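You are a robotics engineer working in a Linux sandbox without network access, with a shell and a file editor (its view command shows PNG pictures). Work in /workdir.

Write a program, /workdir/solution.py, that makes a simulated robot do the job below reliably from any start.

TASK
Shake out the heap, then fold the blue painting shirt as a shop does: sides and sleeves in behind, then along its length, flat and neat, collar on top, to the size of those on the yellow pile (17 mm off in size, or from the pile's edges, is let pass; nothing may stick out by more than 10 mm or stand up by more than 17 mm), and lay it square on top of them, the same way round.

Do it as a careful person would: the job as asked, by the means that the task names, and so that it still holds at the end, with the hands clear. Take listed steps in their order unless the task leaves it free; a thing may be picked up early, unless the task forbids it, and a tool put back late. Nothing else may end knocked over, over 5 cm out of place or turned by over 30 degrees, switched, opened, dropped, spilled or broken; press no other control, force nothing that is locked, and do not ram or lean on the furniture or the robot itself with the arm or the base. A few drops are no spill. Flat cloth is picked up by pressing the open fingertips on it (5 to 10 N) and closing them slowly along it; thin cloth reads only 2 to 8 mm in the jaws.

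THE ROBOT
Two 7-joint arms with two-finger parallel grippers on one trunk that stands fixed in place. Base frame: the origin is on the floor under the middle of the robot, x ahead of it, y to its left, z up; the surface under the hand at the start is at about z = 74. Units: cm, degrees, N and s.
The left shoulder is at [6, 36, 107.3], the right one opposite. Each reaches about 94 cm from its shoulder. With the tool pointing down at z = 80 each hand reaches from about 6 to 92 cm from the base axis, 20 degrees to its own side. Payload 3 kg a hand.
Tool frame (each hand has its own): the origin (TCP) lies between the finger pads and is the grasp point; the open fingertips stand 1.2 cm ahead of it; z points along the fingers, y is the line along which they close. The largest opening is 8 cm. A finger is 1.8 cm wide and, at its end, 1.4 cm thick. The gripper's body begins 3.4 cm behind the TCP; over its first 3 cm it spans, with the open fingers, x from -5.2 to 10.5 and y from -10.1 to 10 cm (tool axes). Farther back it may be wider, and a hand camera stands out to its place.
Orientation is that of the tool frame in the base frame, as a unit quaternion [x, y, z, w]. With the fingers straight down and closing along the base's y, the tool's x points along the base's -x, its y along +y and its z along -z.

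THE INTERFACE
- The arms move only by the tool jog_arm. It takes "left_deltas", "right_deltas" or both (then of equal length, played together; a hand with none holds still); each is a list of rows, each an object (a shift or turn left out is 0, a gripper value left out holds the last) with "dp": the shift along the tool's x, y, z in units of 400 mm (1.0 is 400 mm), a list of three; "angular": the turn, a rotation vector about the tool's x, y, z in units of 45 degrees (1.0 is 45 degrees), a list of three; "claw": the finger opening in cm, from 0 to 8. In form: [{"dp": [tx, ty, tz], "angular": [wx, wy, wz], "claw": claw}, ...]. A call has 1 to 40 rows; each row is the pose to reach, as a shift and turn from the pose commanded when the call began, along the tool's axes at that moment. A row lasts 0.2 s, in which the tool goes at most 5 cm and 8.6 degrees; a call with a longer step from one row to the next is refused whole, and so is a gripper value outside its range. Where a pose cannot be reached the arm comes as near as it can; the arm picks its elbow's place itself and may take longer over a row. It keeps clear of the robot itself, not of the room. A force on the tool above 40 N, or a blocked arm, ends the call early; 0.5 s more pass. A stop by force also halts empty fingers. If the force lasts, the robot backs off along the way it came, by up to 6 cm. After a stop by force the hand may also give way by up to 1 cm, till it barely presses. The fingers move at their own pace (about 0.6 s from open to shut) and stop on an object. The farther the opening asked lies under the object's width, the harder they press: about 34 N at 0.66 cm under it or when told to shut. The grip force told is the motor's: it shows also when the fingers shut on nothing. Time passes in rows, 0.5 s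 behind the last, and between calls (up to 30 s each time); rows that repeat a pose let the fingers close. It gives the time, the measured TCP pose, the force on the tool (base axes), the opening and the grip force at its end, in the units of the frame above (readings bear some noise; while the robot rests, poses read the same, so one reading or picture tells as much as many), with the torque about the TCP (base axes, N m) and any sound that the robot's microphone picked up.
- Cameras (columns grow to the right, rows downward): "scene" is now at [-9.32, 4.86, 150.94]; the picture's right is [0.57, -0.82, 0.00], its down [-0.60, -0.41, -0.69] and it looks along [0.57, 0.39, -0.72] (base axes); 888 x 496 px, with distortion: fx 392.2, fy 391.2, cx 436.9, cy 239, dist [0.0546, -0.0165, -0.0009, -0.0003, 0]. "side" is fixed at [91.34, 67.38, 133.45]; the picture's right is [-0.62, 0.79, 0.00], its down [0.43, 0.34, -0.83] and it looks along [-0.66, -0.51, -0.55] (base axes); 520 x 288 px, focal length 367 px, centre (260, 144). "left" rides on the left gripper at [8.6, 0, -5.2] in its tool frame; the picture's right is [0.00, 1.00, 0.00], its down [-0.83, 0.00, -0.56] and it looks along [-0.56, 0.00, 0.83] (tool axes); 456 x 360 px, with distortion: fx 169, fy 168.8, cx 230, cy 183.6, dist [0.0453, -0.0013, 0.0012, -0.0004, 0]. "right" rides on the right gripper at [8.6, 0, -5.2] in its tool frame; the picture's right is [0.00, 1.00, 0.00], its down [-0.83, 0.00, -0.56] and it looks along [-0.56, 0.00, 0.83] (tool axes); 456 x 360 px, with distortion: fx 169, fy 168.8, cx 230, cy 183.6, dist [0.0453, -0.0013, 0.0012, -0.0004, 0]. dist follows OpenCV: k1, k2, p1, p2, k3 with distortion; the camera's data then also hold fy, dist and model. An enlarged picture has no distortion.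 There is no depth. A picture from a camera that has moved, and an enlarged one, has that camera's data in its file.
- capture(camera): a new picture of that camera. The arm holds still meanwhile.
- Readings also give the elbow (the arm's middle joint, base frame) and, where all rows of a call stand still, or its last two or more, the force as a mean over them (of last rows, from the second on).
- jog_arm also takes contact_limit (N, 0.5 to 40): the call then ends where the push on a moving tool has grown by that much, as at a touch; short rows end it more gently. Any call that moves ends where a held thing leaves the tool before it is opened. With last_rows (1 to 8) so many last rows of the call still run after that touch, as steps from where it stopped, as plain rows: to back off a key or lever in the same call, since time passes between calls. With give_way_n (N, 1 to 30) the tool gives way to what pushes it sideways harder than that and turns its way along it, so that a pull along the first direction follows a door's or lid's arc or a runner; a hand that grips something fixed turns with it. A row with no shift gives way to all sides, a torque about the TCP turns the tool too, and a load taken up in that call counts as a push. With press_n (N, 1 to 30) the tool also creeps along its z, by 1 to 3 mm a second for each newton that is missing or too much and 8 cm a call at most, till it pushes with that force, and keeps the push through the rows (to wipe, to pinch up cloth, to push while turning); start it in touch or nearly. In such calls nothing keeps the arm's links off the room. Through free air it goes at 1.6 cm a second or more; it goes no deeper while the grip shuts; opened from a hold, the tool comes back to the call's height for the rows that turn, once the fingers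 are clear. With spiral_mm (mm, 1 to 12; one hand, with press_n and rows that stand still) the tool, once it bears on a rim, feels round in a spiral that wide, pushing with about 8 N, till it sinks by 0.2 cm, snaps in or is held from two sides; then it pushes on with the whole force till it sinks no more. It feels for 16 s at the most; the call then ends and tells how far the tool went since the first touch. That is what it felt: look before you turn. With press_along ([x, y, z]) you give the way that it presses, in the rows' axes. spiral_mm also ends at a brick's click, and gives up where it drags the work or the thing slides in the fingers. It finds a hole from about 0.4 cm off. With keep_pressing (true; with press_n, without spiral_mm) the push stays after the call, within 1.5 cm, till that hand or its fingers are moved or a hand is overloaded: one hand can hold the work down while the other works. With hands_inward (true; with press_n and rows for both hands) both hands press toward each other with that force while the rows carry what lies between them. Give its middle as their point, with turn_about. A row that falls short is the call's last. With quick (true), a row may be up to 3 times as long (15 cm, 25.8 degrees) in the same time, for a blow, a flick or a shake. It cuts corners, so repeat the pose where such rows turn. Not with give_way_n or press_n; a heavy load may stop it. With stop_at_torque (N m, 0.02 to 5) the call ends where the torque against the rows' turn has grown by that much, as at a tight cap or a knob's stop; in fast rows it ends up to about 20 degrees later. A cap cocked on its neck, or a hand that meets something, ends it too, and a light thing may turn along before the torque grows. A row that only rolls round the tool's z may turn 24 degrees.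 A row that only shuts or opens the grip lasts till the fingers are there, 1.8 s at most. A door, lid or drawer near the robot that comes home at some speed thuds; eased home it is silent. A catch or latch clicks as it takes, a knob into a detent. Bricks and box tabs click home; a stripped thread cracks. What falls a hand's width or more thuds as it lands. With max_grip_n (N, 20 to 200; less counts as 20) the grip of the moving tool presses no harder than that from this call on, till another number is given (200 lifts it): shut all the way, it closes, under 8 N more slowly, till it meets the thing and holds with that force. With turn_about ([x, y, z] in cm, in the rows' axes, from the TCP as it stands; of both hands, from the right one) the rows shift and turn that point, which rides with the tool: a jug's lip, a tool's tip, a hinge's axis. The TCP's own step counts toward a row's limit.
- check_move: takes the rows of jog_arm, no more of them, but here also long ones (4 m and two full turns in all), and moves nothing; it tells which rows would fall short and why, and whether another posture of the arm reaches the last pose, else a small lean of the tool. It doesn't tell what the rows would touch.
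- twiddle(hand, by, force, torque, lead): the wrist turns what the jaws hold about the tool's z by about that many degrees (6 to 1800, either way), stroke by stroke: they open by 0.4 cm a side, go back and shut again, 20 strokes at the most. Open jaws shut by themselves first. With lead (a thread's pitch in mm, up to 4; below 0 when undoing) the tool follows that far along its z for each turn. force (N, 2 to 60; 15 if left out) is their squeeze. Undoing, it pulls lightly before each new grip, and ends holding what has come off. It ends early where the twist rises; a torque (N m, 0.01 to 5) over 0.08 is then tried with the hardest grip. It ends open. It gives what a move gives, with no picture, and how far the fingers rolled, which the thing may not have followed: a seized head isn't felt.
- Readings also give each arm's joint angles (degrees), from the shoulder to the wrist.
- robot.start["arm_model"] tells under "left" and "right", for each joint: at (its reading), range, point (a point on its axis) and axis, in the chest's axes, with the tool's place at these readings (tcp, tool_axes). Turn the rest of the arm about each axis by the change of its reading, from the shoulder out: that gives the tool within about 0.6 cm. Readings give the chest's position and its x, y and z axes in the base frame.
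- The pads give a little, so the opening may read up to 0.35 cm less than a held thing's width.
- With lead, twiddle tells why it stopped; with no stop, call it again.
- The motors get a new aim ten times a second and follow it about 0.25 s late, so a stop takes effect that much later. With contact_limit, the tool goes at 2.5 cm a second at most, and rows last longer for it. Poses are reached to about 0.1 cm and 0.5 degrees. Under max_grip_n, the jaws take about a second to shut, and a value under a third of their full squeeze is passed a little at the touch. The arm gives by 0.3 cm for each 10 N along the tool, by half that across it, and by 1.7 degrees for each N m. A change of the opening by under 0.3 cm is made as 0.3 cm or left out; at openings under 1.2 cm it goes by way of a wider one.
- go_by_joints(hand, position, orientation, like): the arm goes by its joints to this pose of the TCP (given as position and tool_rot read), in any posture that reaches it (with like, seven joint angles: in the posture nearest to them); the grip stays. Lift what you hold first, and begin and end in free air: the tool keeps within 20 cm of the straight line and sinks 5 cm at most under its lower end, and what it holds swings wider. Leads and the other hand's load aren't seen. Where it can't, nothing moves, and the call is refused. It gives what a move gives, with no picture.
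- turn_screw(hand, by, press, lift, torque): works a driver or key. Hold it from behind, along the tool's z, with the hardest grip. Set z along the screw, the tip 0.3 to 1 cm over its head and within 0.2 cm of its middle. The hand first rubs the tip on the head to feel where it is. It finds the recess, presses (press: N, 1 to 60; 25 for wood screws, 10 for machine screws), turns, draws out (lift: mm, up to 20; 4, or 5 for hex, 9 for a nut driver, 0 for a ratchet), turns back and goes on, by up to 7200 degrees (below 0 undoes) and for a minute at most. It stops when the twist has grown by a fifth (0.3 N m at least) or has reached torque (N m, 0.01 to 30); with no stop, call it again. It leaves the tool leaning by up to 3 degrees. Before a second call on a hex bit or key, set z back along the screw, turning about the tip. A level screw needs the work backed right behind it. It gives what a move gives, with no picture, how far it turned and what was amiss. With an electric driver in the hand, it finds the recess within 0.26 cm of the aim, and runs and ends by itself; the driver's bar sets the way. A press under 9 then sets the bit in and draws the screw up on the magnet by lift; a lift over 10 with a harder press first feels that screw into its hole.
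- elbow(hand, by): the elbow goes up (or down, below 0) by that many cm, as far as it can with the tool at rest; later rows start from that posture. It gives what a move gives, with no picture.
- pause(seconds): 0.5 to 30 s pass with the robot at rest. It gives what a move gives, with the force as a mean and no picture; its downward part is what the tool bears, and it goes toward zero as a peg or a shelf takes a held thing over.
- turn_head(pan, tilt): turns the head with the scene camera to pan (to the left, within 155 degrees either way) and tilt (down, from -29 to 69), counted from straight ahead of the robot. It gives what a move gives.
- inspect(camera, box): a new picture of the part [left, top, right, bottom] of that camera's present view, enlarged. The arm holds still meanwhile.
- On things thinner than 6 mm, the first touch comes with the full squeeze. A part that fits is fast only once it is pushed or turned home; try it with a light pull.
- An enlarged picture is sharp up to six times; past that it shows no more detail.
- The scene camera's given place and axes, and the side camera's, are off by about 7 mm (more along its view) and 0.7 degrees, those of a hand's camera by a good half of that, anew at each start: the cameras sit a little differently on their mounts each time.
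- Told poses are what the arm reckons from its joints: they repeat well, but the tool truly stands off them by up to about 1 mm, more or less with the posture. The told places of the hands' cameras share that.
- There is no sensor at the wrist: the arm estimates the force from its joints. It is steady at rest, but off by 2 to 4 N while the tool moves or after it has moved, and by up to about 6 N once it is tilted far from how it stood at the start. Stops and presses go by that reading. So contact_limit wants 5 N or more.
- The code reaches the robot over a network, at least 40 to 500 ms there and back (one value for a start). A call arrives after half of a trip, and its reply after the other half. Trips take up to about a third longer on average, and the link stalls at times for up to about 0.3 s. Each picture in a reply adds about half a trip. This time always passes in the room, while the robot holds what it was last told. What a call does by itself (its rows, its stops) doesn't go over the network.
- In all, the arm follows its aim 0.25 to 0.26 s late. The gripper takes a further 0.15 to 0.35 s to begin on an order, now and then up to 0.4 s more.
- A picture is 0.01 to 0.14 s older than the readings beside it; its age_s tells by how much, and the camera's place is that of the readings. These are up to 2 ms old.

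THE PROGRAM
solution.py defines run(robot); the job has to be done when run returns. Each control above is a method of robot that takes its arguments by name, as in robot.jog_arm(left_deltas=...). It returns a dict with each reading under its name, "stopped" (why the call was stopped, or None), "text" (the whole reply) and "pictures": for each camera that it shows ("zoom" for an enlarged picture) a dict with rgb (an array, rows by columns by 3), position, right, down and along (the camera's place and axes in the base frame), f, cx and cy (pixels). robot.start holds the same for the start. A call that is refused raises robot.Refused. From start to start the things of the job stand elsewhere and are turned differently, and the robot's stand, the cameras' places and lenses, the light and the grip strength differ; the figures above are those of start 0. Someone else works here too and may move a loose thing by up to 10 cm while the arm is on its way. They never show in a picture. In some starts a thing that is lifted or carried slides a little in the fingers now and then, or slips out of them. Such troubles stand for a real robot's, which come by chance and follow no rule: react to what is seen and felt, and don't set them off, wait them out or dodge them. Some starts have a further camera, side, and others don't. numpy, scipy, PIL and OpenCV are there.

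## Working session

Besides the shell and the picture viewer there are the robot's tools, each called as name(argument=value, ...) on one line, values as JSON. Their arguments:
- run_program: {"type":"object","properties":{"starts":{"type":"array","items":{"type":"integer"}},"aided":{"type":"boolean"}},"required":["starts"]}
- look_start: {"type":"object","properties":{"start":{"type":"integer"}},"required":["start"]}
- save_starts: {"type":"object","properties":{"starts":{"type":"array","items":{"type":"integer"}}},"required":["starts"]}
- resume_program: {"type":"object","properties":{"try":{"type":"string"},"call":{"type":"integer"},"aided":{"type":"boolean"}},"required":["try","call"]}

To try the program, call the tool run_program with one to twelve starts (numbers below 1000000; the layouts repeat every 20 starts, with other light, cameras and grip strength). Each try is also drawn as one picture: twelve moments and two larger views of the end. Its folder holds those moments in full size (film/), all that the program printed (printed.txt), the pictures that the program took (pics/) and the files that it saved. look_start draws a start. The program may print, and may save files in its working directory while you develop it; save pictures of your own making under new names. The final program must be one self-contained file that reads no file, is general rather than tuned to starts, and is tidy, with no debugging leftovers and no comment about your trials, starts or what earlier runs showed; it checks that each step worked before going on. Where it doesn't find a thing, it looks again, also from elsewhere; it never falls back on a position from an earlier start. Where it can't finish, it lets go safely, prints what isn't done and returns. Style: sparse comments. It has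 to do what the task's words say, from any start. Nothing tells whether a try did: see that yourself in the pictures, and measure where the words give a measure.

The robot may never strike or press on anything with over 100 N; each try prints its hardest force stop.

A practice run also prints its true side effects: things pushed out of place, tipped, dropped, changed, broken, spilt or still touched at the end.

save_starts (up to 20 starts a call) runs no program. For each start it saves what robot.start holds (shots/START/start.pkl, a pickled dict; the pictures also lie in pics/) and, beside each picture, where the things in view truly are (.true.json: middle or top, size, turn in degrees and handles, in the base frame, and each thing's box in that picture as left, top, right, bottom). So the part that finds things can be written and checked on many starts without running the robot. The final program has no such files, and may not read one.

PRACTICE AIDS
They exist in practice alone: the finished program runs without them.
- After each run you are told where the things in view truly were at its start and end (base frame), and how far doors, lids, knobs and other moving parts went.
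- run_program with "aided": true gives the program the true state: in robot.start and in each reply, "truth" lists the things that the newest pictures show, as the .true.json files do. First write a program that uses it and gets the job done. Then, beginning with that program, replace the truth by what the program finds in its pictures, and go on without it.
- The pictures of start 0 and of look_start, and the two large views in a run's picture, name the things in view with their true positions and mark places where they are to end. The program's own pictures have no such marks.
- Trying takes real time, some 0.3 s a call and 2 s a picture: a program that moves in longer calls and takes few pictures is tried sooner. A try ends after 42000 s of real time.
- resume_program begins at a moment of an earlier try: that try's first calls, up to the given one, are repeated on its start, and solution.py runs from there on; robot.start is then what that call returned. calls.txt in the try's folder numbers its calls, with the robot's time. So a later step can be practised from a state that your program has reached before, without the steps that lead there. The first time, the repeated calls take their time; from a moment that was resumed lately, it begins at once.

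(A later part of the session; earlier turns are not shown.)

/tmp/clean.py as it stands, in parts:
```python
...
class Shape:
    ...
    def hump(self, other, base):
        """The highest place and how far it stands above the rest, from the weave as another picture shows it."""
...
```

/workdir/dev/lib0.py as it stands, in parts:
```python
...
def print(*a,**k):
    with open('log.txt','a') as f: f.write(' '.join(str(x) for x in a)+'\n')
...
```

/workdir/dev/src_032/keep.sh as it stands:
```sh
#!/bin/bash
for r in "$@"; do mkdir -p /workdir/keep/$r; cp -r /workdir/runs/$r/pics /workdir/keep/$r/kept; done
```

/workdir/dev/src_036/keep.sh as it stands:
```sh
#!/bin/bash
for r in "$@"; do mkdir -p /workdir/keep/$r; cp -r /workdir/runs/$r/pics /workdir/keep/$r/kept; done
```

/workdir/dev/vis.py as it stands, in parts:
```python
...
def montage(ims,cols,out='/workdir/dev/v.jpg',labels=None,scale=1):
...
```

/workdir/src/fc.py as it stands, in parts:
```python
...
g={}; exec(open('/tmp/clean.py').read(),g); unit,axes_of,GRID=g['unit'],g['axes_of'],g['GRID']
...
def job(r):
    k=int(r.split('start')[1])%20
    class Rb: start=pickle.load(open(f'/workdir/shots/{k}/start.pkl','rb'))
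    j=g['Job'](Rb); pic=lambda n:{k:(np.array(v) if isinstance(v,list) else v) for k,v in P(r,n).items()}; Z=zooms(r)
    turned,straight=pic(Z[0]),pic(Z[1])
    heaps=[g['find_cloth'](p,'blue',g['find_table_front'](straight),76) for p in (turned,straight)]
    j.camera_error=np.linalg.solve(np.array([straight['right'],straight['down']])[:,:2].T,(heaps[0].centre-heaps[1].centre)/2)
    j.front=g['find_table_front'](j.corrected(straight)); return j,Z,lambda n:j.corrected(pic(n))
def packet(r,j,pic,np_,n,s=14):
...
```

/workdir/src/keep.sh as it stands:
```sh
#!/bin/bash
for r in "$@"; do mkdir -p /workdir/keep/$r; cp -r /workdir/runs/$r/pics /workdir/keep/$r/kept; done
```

run_program(starts=[116,117,118,119,120,121,122,123,126,133,134,135])

```text
start 116: the program ran to its end; ended at 309 s after 102 calls; force stops 0; side effects: none; picture: runs/037_start116/film.png
truly, at the start (base frame, cm): blue painting shirt middle [56.6, 37.7, 77.0], its own corners (two of the hem, then the upper outer ends) [[63.7, 38.5, 74.2], [58.2, 37.9, 74.1], [53.0, 47.9, 74.1], [62.6, 30.2, 74.1]], the middle of its top edge [48.0, 40.4, 74.4], 20% lying open; folded yellow painting shirt middle [57.9, 6.6, 77.1], turned -93.0 degrees; folded yellow painting shirt middle [58.8, 6.6, 75.0], turned -96.0 degrees; orange paint pan middle [54.0, -19.5, 74.7], turned -89.0 degrees
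truly, at the end (base frame, cm): blue painting shirt middle [56.4, 7.0, 79.3], its own corners (two of the hem, then the upper outer ends) [[64.0, 12.0, 78.8], [61.9, 4.2, 78.6], [62.1, 10.8, 79.0], [64.5, 2.6, 78.8]], the middle of its top edge [67.5, 4.8, 78.5], 29% lying open; grey paint pan middle [60.5, -29.9, 74.7], turned -91.0 degrees; pink paint pan middle [60.5, -24.7, 74.7], turned -93.0 degrees; blue paint pan middle [54.0, -29.9, 74.7], turned -94.0 degrees; beige paint pan middle [54.0, -24.7, 74.7], turned -87.0 degrees; black paint pan middle [67.0, -29.9, 74.7], turned -88.0 degrees; yellow paint pan middle [67.0, -24.7, 74.7], turned -90.0 degrees; teal paint pan middle [60.5, -19.5, 74.7], turned -86.0 degrees; orange paint pan middle [54.0, -19.5, 74.7], turned -89.0 degrees; brown paint pan middle [67.0, -19.5, 74.7], turned -92.0 degrees; folded yellow painting shirt middle [57.9, 6.6, 77.1], turned -93.0 degrees; red paint pan middle [73.5, -29.9, 74.7], turned -94.0 degrees; green paint pan middle [73.5, -24.7, 74.7], turned -87.0 degrees; folded yellow painting shirt middle [58.8, 6.6, 75.0], turned -96.0 degrees; purple paint pan middle [73.5, -19.5, 74.7], turned -89.0 degrees; keeper bar middle [54.0, -47.5, 75.3], turned -90.0 degrees
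The folded shirt lies on the pile.

start 117: the program ran to its end; ended at 827 s after 266 calls; force stops 0; side effects: none; picture: runs/037_start117/film.png
truly, at the start (base frame, cm): blue painting shirt middle [56.6, 37.7, 77.0], its own corners (two of the hem, then the upper outer ends) [[63.7, 38.5, 74.2], [58.2, 37.9, 74.1], [53.0, 47.9, 74.1], [62.6, 30.2, 74.1]], the middle of its top edge [48.0, 40.4, 74.4], 20% lying open; folded yellow painting shirt middle [62.8, 8.9, 77.1], turned -67.0 degrees; folded yellow painting shirt middle [63.6, 9.6, 75.0], turned -70.0 degrees
truly, at the end (base frame, cm): blue painting shirt middle [62.4, 8.3, 79.3], its own corners (two of the hem, then the upper outer ends) [[66.9, 14.9, 79.3], [69.9, 7.4, 78.9], [65.2, 10.9, 78.6], [69.6, 4.6, 79.9]], the middle of its top edge [73.1, 13.3, 78.3], 28% lying open; grey paint pan middle [60.5, -29.9, 74.7], turned -91.0 degrees; pink paint pan middle [60.5, -24.7, 74.7], turned -93.0 degrees; blue paint pan middle [54.0, -29.9, 74.7], turned -94.0 degrees; beige paint pan middle [54.0, -24.7, 74.7], turned -87.0 degrees; black paint pan middle [67.0, -29.9, 74.7], turned -88.0 degrees; yellow paint pan middle [67.0, -24.7, 74.7], turned -90.0 degrees; teal paint pan middle [60.5, -19.5, 74.7], turned -86.0 degrees; folded yellow painting shirt middle [62.9, 8.9, 77.1], turned -67.0 degrees; orange paint pan middle [54.0, -19.5, 74.7], turned -89.0 degrees; brown paint pan middle [67.0, -19.5, 74.7], turned -92.0 degrees; red paint pan middle [73.5, -29.9, 74.7], turned -94.0 degrees; green paint pan middle [73.5, -24.7, 74.7], turned -87.0 degrees; folded yellow painting shirt middle [63.6, 9.6, 75.0], turned -70.0 degrees; purple paint pan middle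 [73.5, -19.5, 74.7], turned -89.0 degrees; keeper bar middle [54.0, -47.5, 75.3], turned -90.0 degrees
Trying again, as a move was stopped: stopped in row 4 (left hand): the held thing left the tool; the commanded pose is now the measured one.
Trying again, as a move was stopped: stopped in row 1 (left hand): the arm was blocked (arm near the other arm); the commanded pose is now the measured one.
Trying again, as a move was stopped: stopped in row 1 (left hand): the arm was blocked (arm near the other arm); the commanded pose is now the measured one.
Trying again, as the folded shirt does not match the pile.
The folded shirt lies on the pile.

start 118: the program ran to its end; ended at 305 s after 92 calls; force stops 0; side effects: none; picture: runs/037_start118/film.png
truly, at the start (base frame, cm): blue painting shirt middle [56.6, 37.8, 77.0], its own corners (two of the hem, then the upper outer ends) [[63.7, 38.6, 74.2], [58.2, 37.9, 74.1], [53.0, 47.9, 74.1], [62.6, 30.2, 74.1]], the middle of its top edge [48.0, 40.4, 74.4], 20% lying open; folded yellow painting shirt middle [61.0, 8.0, 77.1], turned -101.0 degrees; folded yellow painting shirt middle [62.0, 7.8, 75.0], turned -103.0 degrees; orange paint pan middle [54.0, -19.5, 74.7], turned -89.0 degrees; teal paint pan middle [60.5, -19.5, 74.7], turned -86.0 degrees; beige paint pan middle [54.0, -24.7, 74.7], turned -87.0 degrees; brown paint pan middle [67.0, -19.5, 74.7], turned -92.0 degrees; pink paint pan middle [60.5, -24.7, 74.7], turned -93.0 degrees; purple paint pan middle [73.5, -19.5, 74.7], turned -89.0 degrees; yellow paint pan middle [67.0, -24.7, 74.7], turned -90.0 degrees; blue paint pan middle [54.0, -29.9, 74.7], turned -94.0 degrees
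truly, at the end (base frame, cm): blue painting shirt middle [59.8, 8.8, 79.3], its own corners (two of the hem, then the upper outer ends) [[67.1, 10.7, 79.0], [64.7, 3.8, 78.8], [64.8, 11.2, 79.5], [67.1, 5.5, 78.7]], the middle of its top edge [71.2, 5.9, 78.3], 29% lying open; grey paint pan middle [60.5, -29.9, 74.7], turned -91.0 degrees; pink paint pan middle [60.5, -24.7, 74.7], turned -93.0 degrees; blue paint pan middle [54.0, -29.9, 74.7], turned -94.0 degrees; beige paint pan middle [54.0, -24.7, 74.7], turned -87.0 degrees; black paint pan middle [67.0, -29.9, 74.7], turned -88.0 degrees; yellow paint pan middle [67.0, -24.7, 74.7], turned -90.0 degrees; teal paint pan middle [60.5, -19.5, 74.7], turned -86.0 degrees; orange paint pan middle [54.0, -19.5, 74.7], turned -89.0 degrees; brown paint pan middle [67.0, -19.5, 74.7], turned -92.0 degrees; folded yellow painting shirt middle [61.0, 8.0, 77.1], turned -101.0 degrees; red paint pan middle [73.5, -29.9, 74.7], turned -94.0 degrees; green paint pan middle [73.5, -24.7, 74.7], turned -87.0 degrees; folded yellow painting shirt middle [62.0, 7.8, 75.0], turned -103.0 degrees; purple paint pan middle [73.5, -19.5, 74.7], turned -89.0 degrees; keeper bar middle [54.0, -47.5, 75.3], turned -90.0 degrees
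The folded shirt lies on the pile.

start 119: the program ran to its end; ended at 281 s after 90 calls; force stops 0; side effects: none; picture: runs/037_start119/film.png
truly, at the start (base frame, cm): blue painting shirt middle [58.3, 40.3, 77.0], its own corners (two of the hem, then the upper outer ends) [[51.3, 39.5, 74.2], [56.8, 40.1, 74.1], [62.0, 30.1, 74.1], [52.4, 47.8, 74.1]], the middle of its top edge [67.0, 37.6, 74.4], 20% lying open; folded yellow painting shirt middle [64.8, 0.7, 77.1], turned -101.0 degrees; folded yellow painting shirt middle [65.8, 0.5, 75.0], turned -104.0 degrees; orange paint pan middle [54.0, -19.5, 74.7], turned -89.0 degrees; teal paint pan middle [60.5, -19.5, 74.7], turned -86.0 degrees; beige paint pan middle [54.0, -24.7, 74.7], turned -87.0 degrees; brown paint pan middle [67.0, -19.5, 74.7], turned -92.0 degrees; pink paint pan middle [60.5, -24.7, 74.7], turned -93.0 degrees; blue paint pan middle [54.0, -29.9, 74.7], turned -94.0 degrees; yellow paint pan middle [67.0, -24.7, 74.7], turned -90.0 degrees; purple paint pan middle [73.5, -19.5, 74.7], turned -89.0 degrees; grey paint pan middle [60.5, -29.9, 74.7], turned -91.0 degrees
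truly, at the end (base frame, cm): blue painting shirt middle [64.5, 1.4, 79.4], its own corners (two of the hem, then the upper outer ends) [[75.6, 6.5, 78.8], [70.7, -1.4, 78.9], [68.9, 2.6, 79.1], [67.5, -3.8, 80.5]], the middle of its top edge [75.9, -0.4, 78.3], 28% lying open; grey paint pan middle [60.5, -29.9, 74.7], turned -91.0 degrees; pink paint pan middle [60.5, -24.7, 74.7], turned -93.0 degrees; blue paint pan middle [54.0, -29.9, 74.7], turned -94.0 degrees; beige paint pan middle [54.0, -24.7, 74.7], turned -87.0 degrees; black paint pan middle [67.0, -29.9, 74.7], turned -88.0 degrees; yellow paint pan middle [67.0, -24.7, 74.7], turned -90.0 degrees; teal paint pan middle [60.5, -19.5, 74.7], turned -86.0 degrees; orange paint pan middle [54.0, -19.5, 74.7], turned -89.0 degrees; folded yellow painting shirt middle [64.8, 0.7, 77.1], turned -101.0 degrees; brown paint pan middle [67.0, -19.5, 74.7], turned -92.0 degrees; red paint pan middle [73.5, -29.9, 74.7], turned -94.0 degrees; green paint pan middle [73.5, -24.7, 74.7], turned -87.0 degrees; folded yellow painting shirt middle [65.8, 0.5, 75.0], turned -104.0 degrees; purple paint pan middle [73.5, -19.5, 74.7], turned -89.0 degrees; keeper bar middle [54.0, -47.5, 75.3], turned -90.0 degrees
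The folded shirt lies on the pile.

start 120: the program ran to its end; ended at 408 s after 122 calls; force stops 0; side effects: none; picture: runs/037_start120/film.png
truly, at the start (base frame, cm): blue painting shirt middle [56.6, 37.8, 77.0], its own corners (two of the hem, then the upper outer ends) [[63.7, 38.6, 74.2], [58.2, 37.9, 74.1], [53.0, 47.9, 74.1], [62.6, 30.2, 74.1]], the middle of its top edge [48.0, 40.4, 74.4], 20% lying open; folded yellow painting shirt middle [59.2, 10.1, 77.1], turned -67.0 degrees; folded yellow painting shirt middle [60.0, 10.8, 75.0], turned -70.0 degrees; orange paint pan middle [54.0, -19.5, 74.7], turned -89.0 degrees; teal paint pan middle [60.5, -19.5, 74.7], turned -86.0 degrees; brown paint pan middle [67.0, -19.5, 74.7], turned -92.0 degrees; beige paint pan middle [54.0, -24.7, 74.7], turned -87.0 degrees; pink paint pan middle [60.5, -24.7, 74.7], turned -93.0 degrees
truly, at the end (base frame, cm): blue painting shirt middle [58.2, 9.9, 79.3], its own corners (two of the hem, then the upper outer ends) [[60.7, 22.4, 77.2], [66.9, 9.6, 78.8], [61.5, 15.9, 78.6], [65.2, 7.6, 80.4]], the middle of its top edge [68.7, 14.3, 78.3], 29% lying open; grey paint pan middle [60.5, -29.9, 74.7], turned -91.0 degrees; pink paint pan middle [60.5, -24.7, 74.7], turned -93.0 degrees; blue paint pan middle [54.0, -29.9, 74.7], turned -94.0 degrees; beige paint pan middle [54.0, -24.7, 74.7], turned -87.0 degrees; black paint pan middle [67.0, -29.9, 74.7], turned -88.0 degrees; yellow paint pan middle [67.0, -24.7, 74.7], turned -90.0 degrees; teal paint pan middle [60.5, -19.5, 74.7], turned -86.0 degrees; folded yellow painting shirt middle [59.2, 10.1, 77.1], turned -67.0 degrees; orange paint pan middle [54.0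, -19.5, 74.7], turned -89.0 degrees; brown paint pan middle [67.0, -19.5, 74.7], turned -92.0 degrees; red paint pan middle [73.5, -29.9, 74.7], turned -94.0 degrees; green paint pan middle [73.5, -24.7, 74.7], turned -87.0 degrees; folded yellow painting shirt middle [60.0, 10.8, 75.0], turned -70.0 degrees; purple paint pan middle [73.5, -19.5, 74.7], turned -89.0 degrees; keeper bar middle [54.0, -47.5, 75.3], turned -90.0 degrees
The folded shirt lies on the pile.

start 121: the program ran to its end; ended at 282 s after 90 calls; force stops 0; side effects: none; picture: runs/037_start121/film.png
truly, at the start (base frame, cm): blue painting shirt middle [58.4, 40.3, 77.0], its own corners (two of the hem, then the upper outer ends) [[51.3, 39.5, 74.2], [56.8, 40.1, 74.1], [62.0, 30.1, 74.1], [52.4, 47.8, 74.1]], the middle of its top edge [67.0, 37.6, 74.4], 20% lying open; folded yellow painting shirt middle [68.3, 8.8, 77.1], turned -86.0 degrees; folded yellow painting shirt middle [69.5, 9.4, 75.0], turned -89.0 degrees; teal paint pan middle [60.5, -19.5, 74.7], turned -86.0 degrees; brown paint pan middle [67.0, -19.5, 74.7], turned -92.0 degrees; orange paint pan middle [54.0, -19.5, 74.7], turned -89.0 degrees; purple paint pan middle [73.5, -19.5, 74.7], turned -89.0 degrees; pink paint pan middle [60.5, -24.7, 74.7], turned -93.0 degrees; yellow paint pan middle [67.0, -24.7, 74.7], turned -90.0 degrees; beige paint pan middle [54.0, -24.7, 74.7], turned -87.0 degrees; green paint pan middle [73.5, -24.7, 74.7], turned -87.0 degrees; grey paint pan middle [60.5, -29.9, 74.7], turned -91.0 degrees; black paint pan middle [67.0, -29.9, 74.7], turned -88.0 degrees; blue paint pan middle [54.0, -29.9, 74.7], turned -94.0 degrees
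truly, at the end (base frame, cm): blue painting shirt middle [67.4, 9.5, 79.2], its own corners (two of the hem, then the upper outer ends) [[76.1, 14.3, 78.7], [75.8, 6.8, 78.9], [71.6, 12.4, 79.2], [74.3, 7.1, 79.6]], the middle of its top edge [78.3, 10.8, 78.3], 27% lying open; grey paint pan middle [60.5, -29.9, 74.7], turned -91.0 degrees; pink paint pan middle [60.5, -24.7, 74.7], turned -93.0 degrees; blue paint pan middle [54.0, -29.9, 74.7], turned -94.0 degrees; beige paint pan middle [54.0, -24.7, 74.7], turned -87.0 degrees; black paint pan middle [67.0, -29.9, 74.7], turned -88.0 degrees; yellow paint pan middle [67.0, -24.7, 74.7], turned -90.0 degrees; teal paint pan middle [60.5, -19.5, 74.7], turned -86.0 degrees; folded yellow painting shirt middle [68.3, 8.8, 77.1], turned -86.0 degrees; orange paint pan middle [54.0, -19.5, 74.7], turned -89.0 degrees; brown paint pan middle [67.0, -19.5, 74.7], turned -92.0 degrees; red paint pan middle [73.5, -29.9, 74.7], turned -94.0 degrees; green paint pan middle [73.5, -24.7, 74.7], turned -87.0 degrees; folded yellow painting shirt middle [69.5, 9.4, 75.0], turned -89.0 degrees; purple paint pan middle [73.5, -19.5, 74.7], turned -89.0 degrees; keeper bar middle [54.0, -47.5, 75.3], turned -90.0 degrees
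The folded shirt lies on the pile.

start 122: the program ran to its end; ended at 339 s after 111 calls; force stops 0; side effects: none; picture: runs/037_start122/film.png
truly, at the start (base frame, cm): blue painting shirt middle [56.6, 37.7, 77.0], its own corners (two of the hem, then the upper outer ends) [[63.7, 38.5, 74.2], [58.2, 37.9, 74.1], [53.0, 47.9, 74.1], [62.6, 30.2, 74.1]], the middle of its top edge [48.0, 40.4, 74.4], 20% lying open; folded yellow painting shirt middle [56.6, 4.0, 77.1], turned -121.0 degrees; folded yellow painting shirt middle [57.5, 4.2, 75.0], turned -124.0 degrees; teal paint pan middle [60.5, -19.5, 74.7], turned -86.0 degrees; brown paint pan middle [67.0, -19.5, 74.7], turned -92.0 degrees; orange paint pan middle [54.0, -19.5, 74.7], turned -89.0 degrees; purple paint pan middle [73.5, -19.5, 74.7], turned -89.0 degrees; pink paint pan middle [60.5, -24.7, 74.7], turned -93.0 degrees; yellow paint pan middle [67.0, -24.7, 74.7], turned -90.0 degrees; beige paint pan middle [54.0, -24.7, 74.7], turned -87.0 degrees; green paint pan middle [73.5, -24.7, 74.7], turned -87.0 degrees; grey paint pan middle [60.5, -29.9, 74.7], turned -91.0 degrees; black paint pan middle [67.0, -29.9, 74.7], turned -88.0 degrees; blue paint pan middle [54.0, -29.9, 74.7], turned -94.0 degrees
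truly, at the end (base frame, cm): blue painting shirt middle [55.4, 4.9, 79.3], its own corners (two of the hem, then the upper outer ends) [[65.0, 6.3, 78.6], [61.4, 0.3, 78.5], [60.8, 5.5, 78.9], [57.9, -2.1, 79.6]], the middle of its top edge [64.5, -2.4, 78.3], 30% lying open; grey paint pan middle [60.5, -29.9, 74.7], turned -91.0 degrees; pink paint pan middle [60.5, -24.7, 74.7], turned -93.0 degrees; blue paint pan middle [54.0, -29.9, 74.7], turned -94.0 degrees; beige paint pan middle [54.0, -24.7, 74.7], turned -87.0 degrees; black paint pan middle [67.0, -29.9, 74.7], turned -88.0 degrees; yellow paint pan middle [67.0, -24.7, 74.7], turned -90.0 degrees; teal paint pan middle [60.5, -19.5, 74.7], turned -86.0 degrees; orange paint pan middle [54.0, -19.5, 74.7], turned -89.0 degrees; brown paint pan middle [67.0, -19.5, 74.7], turned -92.0 degrees; folded yellow painting shirt middle [56.7, 4.0, 77.1], turned -122.0 degrees; red paint pan middle [73.5, -29.9, 74.7], turned -94.0 degrees; green paint pan middle [73.5, -24.7, 74.7], turned -87.0 degrees; folded yellow painting shirt middle [57.5, 4.2, 75.0], turned -125.0 degrees; purple paint pan middle [73.5, -19.5, 74.7], turned -89.0 degrees; keeper bar middle [54.0, -47.5, 75.3], turned -90.0 degrees
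The folded shirt lies on the pile.

start 123: the program ran to its end; ended at 291 s after 91 calls; force stops 0; side effects: none; picture: runs/037_start123/film.png
truly, at the start (base frame, cm): blue painting shirt middle [58.3, 40.3, 77.0], its own corners (two of the hem, then the upper outer ends) [[51.3, 39.5, 74.2], [56.8, 40.1, 74.1], [62.0, 30.1, 74.1], [52.4, 47.8, 74.1]], the middle of its top edge [67.0, 37.6, 74.4], 20% lying open; folded yellow painting shirt middle [64.2, 7.7, 77.1], turned -92.0 degrees; folded yellow painting shirt middle [65.2, 7.8, 75.0], turned -95.0 degrees
truly, at the end (base frame, cm): blue painting shirt middle [63.2, 7.9, 79.3], its own corners (two of the hem, then the upper outer ends) [[69.7, 13.0, 79.4], [70.9, 5.2, 78.6], [68.3, 7.8, 78.8], [67.3, 3.3, 79.9]], the middle of its top edge [74.6, 6.8, 78.5], 28% lying open; grey paint pan middle [60.5, -29.9, 74.7], turned -91.0 degrees; pink paint pan middle [60.5, -24.7, 74.7], turned -93.0 degrees; blue paint pan middle [54.0, -29.9, 74.7], turned -94.0 degrees; beige paint pan middle [54.0, -24.7, 74.7], turned -87.0 degrees; black paint pan middle [67.0, -29.9, 74.7], turned -88.0 degrees; yellow paint pan middle [67.0, -24.7, 74.7], turned -90.0 degrees; teal paint pan middle [60.5, -19.5, 74.7], turned -86.0 degrees; orange paint pan middle [54.0, -19.5, 74.7], turned -89.0 degrees; folded yellow painting shirt middle [64.2, 7.8, 77.1], turned -92.0 degrees; brown paint pan middle [67.0, -19.5, 74.7], turned -92.0 degrees; red paint pan middle [73.5, -29.9, 74.7], turned -94.0 degrees; green paint pan middle [73.5, -24.7, 74.7], turned -87.0 degrees; folded yellow painting shirt middle [65.2, 7.8, 75.0], turned -95.0 degrees; purple paint pan middle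 [73.5, -19.5, 74.7], turned -89.0 degrees; keeper bar middle [54.0, -47.5, 75.3], turned -90.0 degrees
The folded shirt lies on the pile.

start 126: the program ran to its end; ended at 1526 s after 438 calls; force stops 2, the hardest at 40 N; side effects: none; picture: runs/037_start126/film.png
truly, at the start (base frame, cm): blue painting shirt middle [56.6, 37.7, 77.0], its own corners (two of the hem, then the upper outer ends) [[63.7, 38.5, 74.2], [58.2, 37.9, 74.1], [53.0, 47.9, 74.1], [62.6, 30.2, 74.1]], the middle of its top edge [48.0, 40.4, 74.4], 20% lying open; folded yellow painting shirt middle [51.2, 1.6, 77.1], turned -101.0 degrees; folded yellow painting shirt middle [52.2, 1.5, 75.0], turned -104.0 degrees; teal paint pan middle [60.5, -19.5, 74.7], turned -86.0 degrees; brown paint pan middle [67.0, -19.5, 74.7], turned -92.0 degrees; orange paint pan middle [54.0, -19.5, 74.7], turned -89.0 degrees; purple paint pan middle [73.5, -19.5, 74.7], turned -89.0 degrees; pink paint pan middle [60.5, -24.7, 74.7], turned -93.0 degrees; yellow paint pan middle [67.0, -24.7, 74.7], turned -90.0 degrees; beige paint pan middle [54.0, -24.7, 74.7], turned -87.0 degrees; green paint pan middle [73.5, -24.7, 74.7], turned -87.0 degrees
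truly, at the end (base frame, cm): blue painting shirt middle [50.2, 1.2, 79.3], its own corners (two of the hem, then the upper outer ends) [[58.2, 5.1, 78.6], [58.3, -2.9, 78.6], [57.3, 3.6, 78.5], [54.3, -5.3, 80.0]], the middle of its top edge [61.5, -1.2, 78.3], 28% lying open; folded yellow painting shirt middle [51.3, 1.6, 77.1], turned -101.0 degrees; folded yellow painting shirt middle [52.2, 1.5, 75.0], turned -104.0 degrees; grey paint pan middle [60.5, -29.9, 74.7], turned -91.0 degrees; pink paint pan middle [60.5, -24.7, 74.7], turned -93.0 degrees; blue paint pan middle [54.0, -29.9, 74.7], turned -94.0 degrees; beige paint pan middle [54.0, -24.7, 74.7], turned -87.0 degrees; black paint pan middle [67.0, -29.9, 74.7], turned -88.0 degrees; yellow paint pan middle [67.0, -24.7, 74.7], turned -90.0 degrees; teal paint pan middle [60.5, -19.5, 74.7], turned -86.0 degrees; orange paint pan middle [54.0, -19.5, 74.7], turned -89.0 degrees; brown paint pan middle [67.0, -19.5, 74.7], turned -92.0 degrees; red paint pan middle [73.5, -29.9, 74.7], turned -94.0 degrees; green paint pan middle [73.5, -24.7, 74.7], turned -87.0 degrees; purple paint pan middle [73.5, -19.5, 74.7], turned -89.0 degrees; keeper bar middle [54.0, -47.5, 75.3], turned -90.0 degrees
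Trying again, as a move was stopped: stopped in row 9 (left hand): the force on the tool passed its limit at 40 N (the readings are from after the stop); the commanded pose is now the measured one.
Trying again, as the folded shirt does not match the pile.
Not done: a move was stopped: stopped in row 14 (left hand): the force on the tool passed its limit at 40 N (the readings are from after the stop); the commanded pose is now the measured one.

start 133: the program ran to its end; ended at 394 s after 121 calls; force stops 0; side effects: none; picture: runs/037_start133/film.png
truly, at the start (base frame, cm): blue painting shirt middle [56.6, 37.7, 77.0], its own corners (two of the hem, then the upper outer ends) [[63.7, 38.5, 74.2], [58.2, 37.9, 74.1], [53.0, 47.9, 74.1], [62.6, 30.2, 74.1]], the middle of its top edge [48.0, 40.4, 74.4], 20% lying open; folded yellow painting shirt middle [66.2, 7.0, 77.1], turned -117.0 degrees; folded yellow painting shirt middle [67.1, 7.4, 75.0], turned -120.0 degrees; orange paint pan middle [54.0, -19.5, 74.7], turned -89.0 degrees; teal paint pan middle [60.5, -19.5, 74.7], turned -86.0 degrees; beige paint pan middle [54.0, -24.7, 74.7], turned -87.0 degrees; brown paint pan middle [67.0, -19.5, 74.7], turned -92.0 degrees; pink paint pan middle [60.5, -24.7, 74.7], turned -93.0 degrees
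truly, at the end (base frame, cm): blue painting shirt middle [65.6, 7.9, 79.3], its own corners (two of the hem, then the upper outer ends) [[76.4, 9.5, 79.0], [70.9, 0.0, 78.8], [71.6, 8.1, 78.5], [69.5, 2.5, 79.4]], the middle of its top edge [75.8, 3.4, 78.3], 29% lying open; grey paint pan middle [60.5, -29.9, 74.7], turned -91.0 degrees; pink paint pan middle [60.5, -24.7, 74.7], turned -93.0 degrees; blue paint pan middle [54.0, -29.9, 74.7], turned -94.0 degrees; beige paint pan middle [54.0, -24.7, 74.7], turned -87.0 degrees; black paint pan middle [67.0, -29.9, 74.7], turned -88.0 degrees; yellow paint pan middle [67.0, -24.7, 74.7], turned -90.0 degrees; teal paint pan middle [60.5, -19.5, 74.7], turned -86.0 degrees; orange paint pan middle [54.0, -19.5, 74.7], turned -89.0 degrees; folded yellow painting shirt middle [66.2, 7.0, 77.1], turned -117.0 degrees; brown paint pan middle [67.0, -19.5, 74.7], turned -92.0 degrees; red paint pan middle [73.5, -29.9, 74.7], turned -94.0 degrees; green paint pan middle [73.5, -24.7, 74.7], turned -87.0 degrees; folded yellow painting shirt middle [67.1, 7.4, 75.0], turned -120.0 degrees; purple paint pan middle [73.5, -19.5, 74.7], turned -89.0 degrees; keeper bar middle [54.0, -47.5, 75.3], turned -90.0 degrees
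The folded shirt lies on the pile.

start 134: the program ran to its end; ended at 838 s after 249 calls; force stops 1, the hardest at 40 N; side effects: none; picture: runs/037_start134/film.png
truly, at the start (base frame, cm): blue painting shirt middle [56.6, 37.8, 77.0], its own corners (two of the hem, then the upper outer ends) [[63.7, 38.6, 74.2], [58.2, 37.9, 74.1], [53.0, 47.9, 74.1], [62.6, 30.2, 74.1]], the middle of its top edge [48.0, 40.4, 74.4], 20% lying open; folded yellow painting shirt middle [62.4, 2.3, 77.1], turned -91.0 degrees; folded yellow painting shirt middle [63.4, 2.4, 75.0], turned -94.0 degrees; orange paint pan middle [54.0, -19.5, 74.7], turned -89.0 degrees; teal paint pan middle [60.5, -19.5, 74.7], turned -86.0 degrees; beige paint pan middle [54.0, -24.7, 74.7], turned -87.0 degrees; brown paint pan middle [67.0, -19.5, 74.7], turned -92.0 degrees; pink paint pan middle [60.5, -24.7, 74.7], turned -93.0 degrees
truly, at the end (base frame, cm): blue painting shirt middle [61.8, 2.4, 79.2], its own corners (two of the hem, then the upper outer ends) [[68.5, 9.9, 79.3], [69.6, -0.3, 78.8], [66.6, 6.0, 78.7], [66.5, -2.7, 80.0]], the middle of its top edge [73.4, 1.9, 78.3], 29% lying open; grey paint pan middle [60.5, -29.9, 74.7], turned -91.0 degrees; pink paint pan middle [60.5, -24.7, 74.7], turned -93.0 degrees; blue paint pan middle [54.0, -29.9, 74.7], turned -94.0 degrees; beige paint pan middle [54.0, -24.7, 74.7], turned -87.0 degrees; black paint pan middle [67.0, -29.9, 74.7], turned -88.0 degrees; yellow paint pan middle [67.0, -24.7, 74.7], turned -90.0 degrees; teal paint pan middle [60.5, -19.5, 74.7], turned -86.0 degrees; orange paint pan middle [54.0, -19.5, 74.7], turned -89.0 degrees; folded yellow painting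 shirt middle [62.5, 1.9, 77.1], turned -92.0 degrees; brown paint pan middle [67.0, -19.5, 74.7], turned -92.0 degrees; red paint pan middle [73.5, -29.9, 74.7], turned -94.0 degrees; green paint pan middle [73.5, -24.7, 74.7], turned -87.0 degrees; folded yellow painting shirt middle [63.4, 2.4, 75.0], turned -94.0 degrees; purple paint pan middle [73.5, -19.5, 74.7], turned -89.0 degrees; keeper bar middle [54.0, -47.5, 75.3], turned -90.0 degrees
Trying again, as a move was stopped: stopped in row 9 (left hand): the force on the tool passed its limit at 40 N (the readings are from after the stop); the commanded pose is now the measured one.
The folded shirt lies on the pile.

start 135: the program ran to its end; ended at 325 s after 103 calls; force stops 0; side effects: none; picture: runs/037_start135/film.png
truly, at the start (base frame, cm): blue painting shirt middle [56.6, 37.7, 77.0], its own corners (two of the hem, then the upper outer ends) [[63.7, 38.5, 74.2], [58.2, 37.9, 74.1], [53.0, 47.9, 74.1], [62.6, 30.2, 74.1]], the middle of its top edge [48.0, 40.4, 74.4], 20% lying open; folded yellow painting shirt middle [63.7, 7.3, 77.1], turned -77.0 degrees; folded yellow painting shirt middle [64.7, 8.5, 75.0], turned -79.0 degrees; orange paint pan middle [54.0, -19.5, 74.7], turned -89.0 degrees; teal paint pan middle [60.5, -19.5, 74.7], turned -86.0 degrees; beige paint pan middle [54.0, -24.7, 74.7], turned -87.0 degrees; brown paint pan middle [67.0, -19.5, 74.7], turned -92.0 degrees
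truly, at the end (base frame, cm): blue painting shirt middle [63.2, 6.8, 79.3], its own corners (two of the hem, then the upper outer ends) [[69.0, 13.2, 78.8], [70.9, 6.9, 78.4], [67.1, 11.7, 78.7], [71.1, 3.2, 79.5]], the middle of its top edge [74.8, 8.5, 78.3], 29% lying open; grey paint pan middle [60.5, -29.9, 74.7], turned -91.0 degrees; pink paint pan middle [60.5, -24.7, 74.7], turned -93.0 degrees; blue paint pan middle [54.0, -29.9, 74.7], turned -94.0 degrees; beige paint pan middle [54.0, -24.7, 74.7], turned -87.0 degrees; black paint pan middle [67.0, -29.9, 74.7], turned -88.0 degrees; yellow paint pan middle [67.0, -24.7, 74.7], turned -90.0 degrees; teal paint pan middle [60.5, -19.5, 74.7], turned -86.0 degrees; folded yellow painting shirt middle [63.7, 7.3, 77.1], turned -77.0 degrees; orange paint pan middle [54.0, -19.5, 74.7], turned -89.0 degrees; brown paint pan middle [67.0, -19.5, 74.7], turned -92.0 degrees; red paint pan middle [73.5, -29.9, 74.7], turned -94.0 degrees; green paint pan middle [73.5, -24.7, 74.7], turned -87.0 degrees; folded yellow painting shirt middle [64.7, 8.5, 75.0], turned -79.0 degrees; purple paint pan middle [73.5, -19.5, 74.7], turned -89.0 degrees; keeper bar middle [54.0, -47.5, 75.3], turned -90.0 degrees
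The folded shirt lies on the pile.
```

```bash
cd /workdir; src/keep.sh $(cd runs; ls -d 037*); md5sum solution.py runs/037_start116/solution.py; for s in 117 126 134; do echo == $s; grep -n -i "stop\|block" runs/037_start$s/calls.txt | cut -c1-260 | head; done; head -5 runs/037_start126/calls.txt | cut -c1-300; ls runs/037_start126/pics | grep png | tr '\n' ' '
```

```text
6c19b07aa10eeefef352ab37eccfbae9  solution.py
6c19b07aa10eeefef352ab37eccfbae9  runs/037_start116/solution.py
== 117
== 126
== 134
1 1.3 s turn_head
2 6.3 s jog_arm
3 8.1 s jog_arm
4 8.3 s inspect
5 13.2 s jog_arm
000_left.png 000_right.png 000_scene.png 000_side.png 005_zoom.png 009_zoom.png 010_left.png 013_zoom.png 018_zoom.png 035_zoom.png 050_zoom.png 063_zoom.png 074_zoom.png 086_zoom.png 094_zoom.png 096_zoom.png 105_zoom.png 113_zoom.png 115_zoom.png 125_zoom.png 131_zoom.png 132_left.png 136_zoom.png 149_zoom.png 160_zoom.png 171_zoom.png 183_zoom.png 196_zoom.png 208_zoom.png 218_zoom.png 229_zoom.png 239_zoom.png 250_zoom.png 260_zoom.png 270_zoom.png 279_zoom.png 289_zoom.png 300_zoom.png 309_zoom.png 319_zoom.png 327_zoom.png 329_zoom.png 336_zoom.png 343_zoom.png 346_zoom.png 355_zoom.png 360_zoom.png 362_zoom.png 363_left.png 365_zoom.png 376_zoom.png 387_zoom.png 397_zoom.png 407_zoom.png 417_zoom.png 427_zoom.png 439_zoom.png 448_zoom.png 458_zoom.png 465_zoom.png 467_zoom.png 474_zoom.png 482_zoom.png 484_zoom.png 493_zoom.png 
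```

```bash
cd /workdir/src; cat > fd.py <<'EOF'
"""End states of runs with the height check: python3 fd.py runs..."""
from fc import *
def last_looks(r,j,Z,pic):
    """the last picture of the bare pile, and the pictures after the shirt was laid on it"""
    out=[]
    for n in Z[::-1]:
        p=pic(n)
        if p['position'][2]<113:
            y=g['find_cloth'](p,'yellow',j.front,76.05,300)
            if y and not y.cut_off: return n,out[::-1]
            out.append(n)
if __name__=='__main__':
    ims=[];lab=[]
    for r in sys.argv[1:]:
        j,Z,pic=job(r); n0,L=last_looks(r,j,Z,pic); pos=[pic(n)['position'] for n in L]
        side=len(L)>1 and pos[-1][1]-pos[-2][1]>5; n=L[-2] if side else L[-1]
        ims.append(packet(r,j,pic,n0,n)); s=''
        if side:
            f=g['find_cloth'](pic(n),'blue',j.front,79.55); h,rise=f.hump(pic(L[-1]),78.05); s='rise %.1f'%rise
        print('      looks',L,s); lab.append(r+' '+s)
    montage(ims,4,labels=lab)
EOF
python3 fd.py $(cd ../runs; ls -d 037*)
```

```text
037_start116 130 size 23.6 x 20.1 beyond collar 0.1 fold 0.6 left 0.6 right 0.7 step 0.5 turn -0.5 | pile 23.9 x 19.6
      looks [114, 119, 121, 124, 126, 130, 132] rise 0.7
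037_start117 312 size 22.8 x 19.5 beyond collar 0.3 fold -0.4 left 0.3 right 0.3 step 0.4 turn 0.4 | pile 22.7 x 19.0
      looks [307, 312, 314] rise 0.7
037_start118 119 size 23.4 x 19.9 beyond collar -0.1 fold 0.6 left 0.8 right 0.1 step 0.3 turn -0.1 | pile 23.2 x 19.2
      looks [114, 119, 121] rise 0.8
037_start119 117 size 23.3 x 19.2 beyond collar 0.6 fold -0.2 left 1.1 right -0.7 step 0.2 turn 2.3 | pile 22.6 x 18.7
      looks [112, 117, 119] rise 1.0
037_start120 153 size 23.4 x 20.5 beyond collar 0.4 fold 0.1 left 1.5 right 0.1 step 0.8 turn 1.4 | pile 23.1 x 19.1
      looks [149, 153, 155] rise 0.9
037_start121 116 size 23.4 x 19.5 beyond collar 0.1 fold 0.4 left 1.2 right -0.6 step 0.4 turn 5.4 | pile 23.1 x 19.2
      looks [111, 116, 118] rise 0.7
037_start122 141 size 23.7 x 19.8 beyond collar 0.1 fold 0.7 left 0.4 right 0.4 step 0.6 turn 0.1 | pile 23.4 x 19.3
      looks [136, 141, 143] rise 0.8
037_start123 119 size 23.3 x 19.3 beyond collar 0.2 fold 0.2 left 0.3 right 0.1 step 0.3 turn -0.6 | pile 23.3 x 19.3
      looks [114, 119, 121] rise 0.9
037_start126 493 size 23.1 x 19.6 beyond collar 0.1 fold 0.1 left -0.2 right 0.9 step 1.0 turn -4.1 | pile 23.2 x 19.1
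      looks [493] 
037_start133 152 size 23.2 x 20.3 beyond collar -0.0 fold 0.3 left 1.1 right 0.4 step 0.6 turn 0.0 | pile 23.1 x 19.1
      looks [147, 152, 154] rise 0.7
037_start134 294 size 23.4 x 19.4 beyond collar 0.3 fold 0.1 left 0.5 right 0.1 step 0.4 turn -1.7 | pile 22.8 x 19.1
      looks [290, 294, 296] rise 0.7
037_start135 131 size 23.5 x 20.1 beyond collar 0.5 fold 0.1 left 0.0 right 1.2 step 0.9 turn -0.8 | pile 22.8 x 18.8
      looks [126, 131, 133] rise 1.3
```

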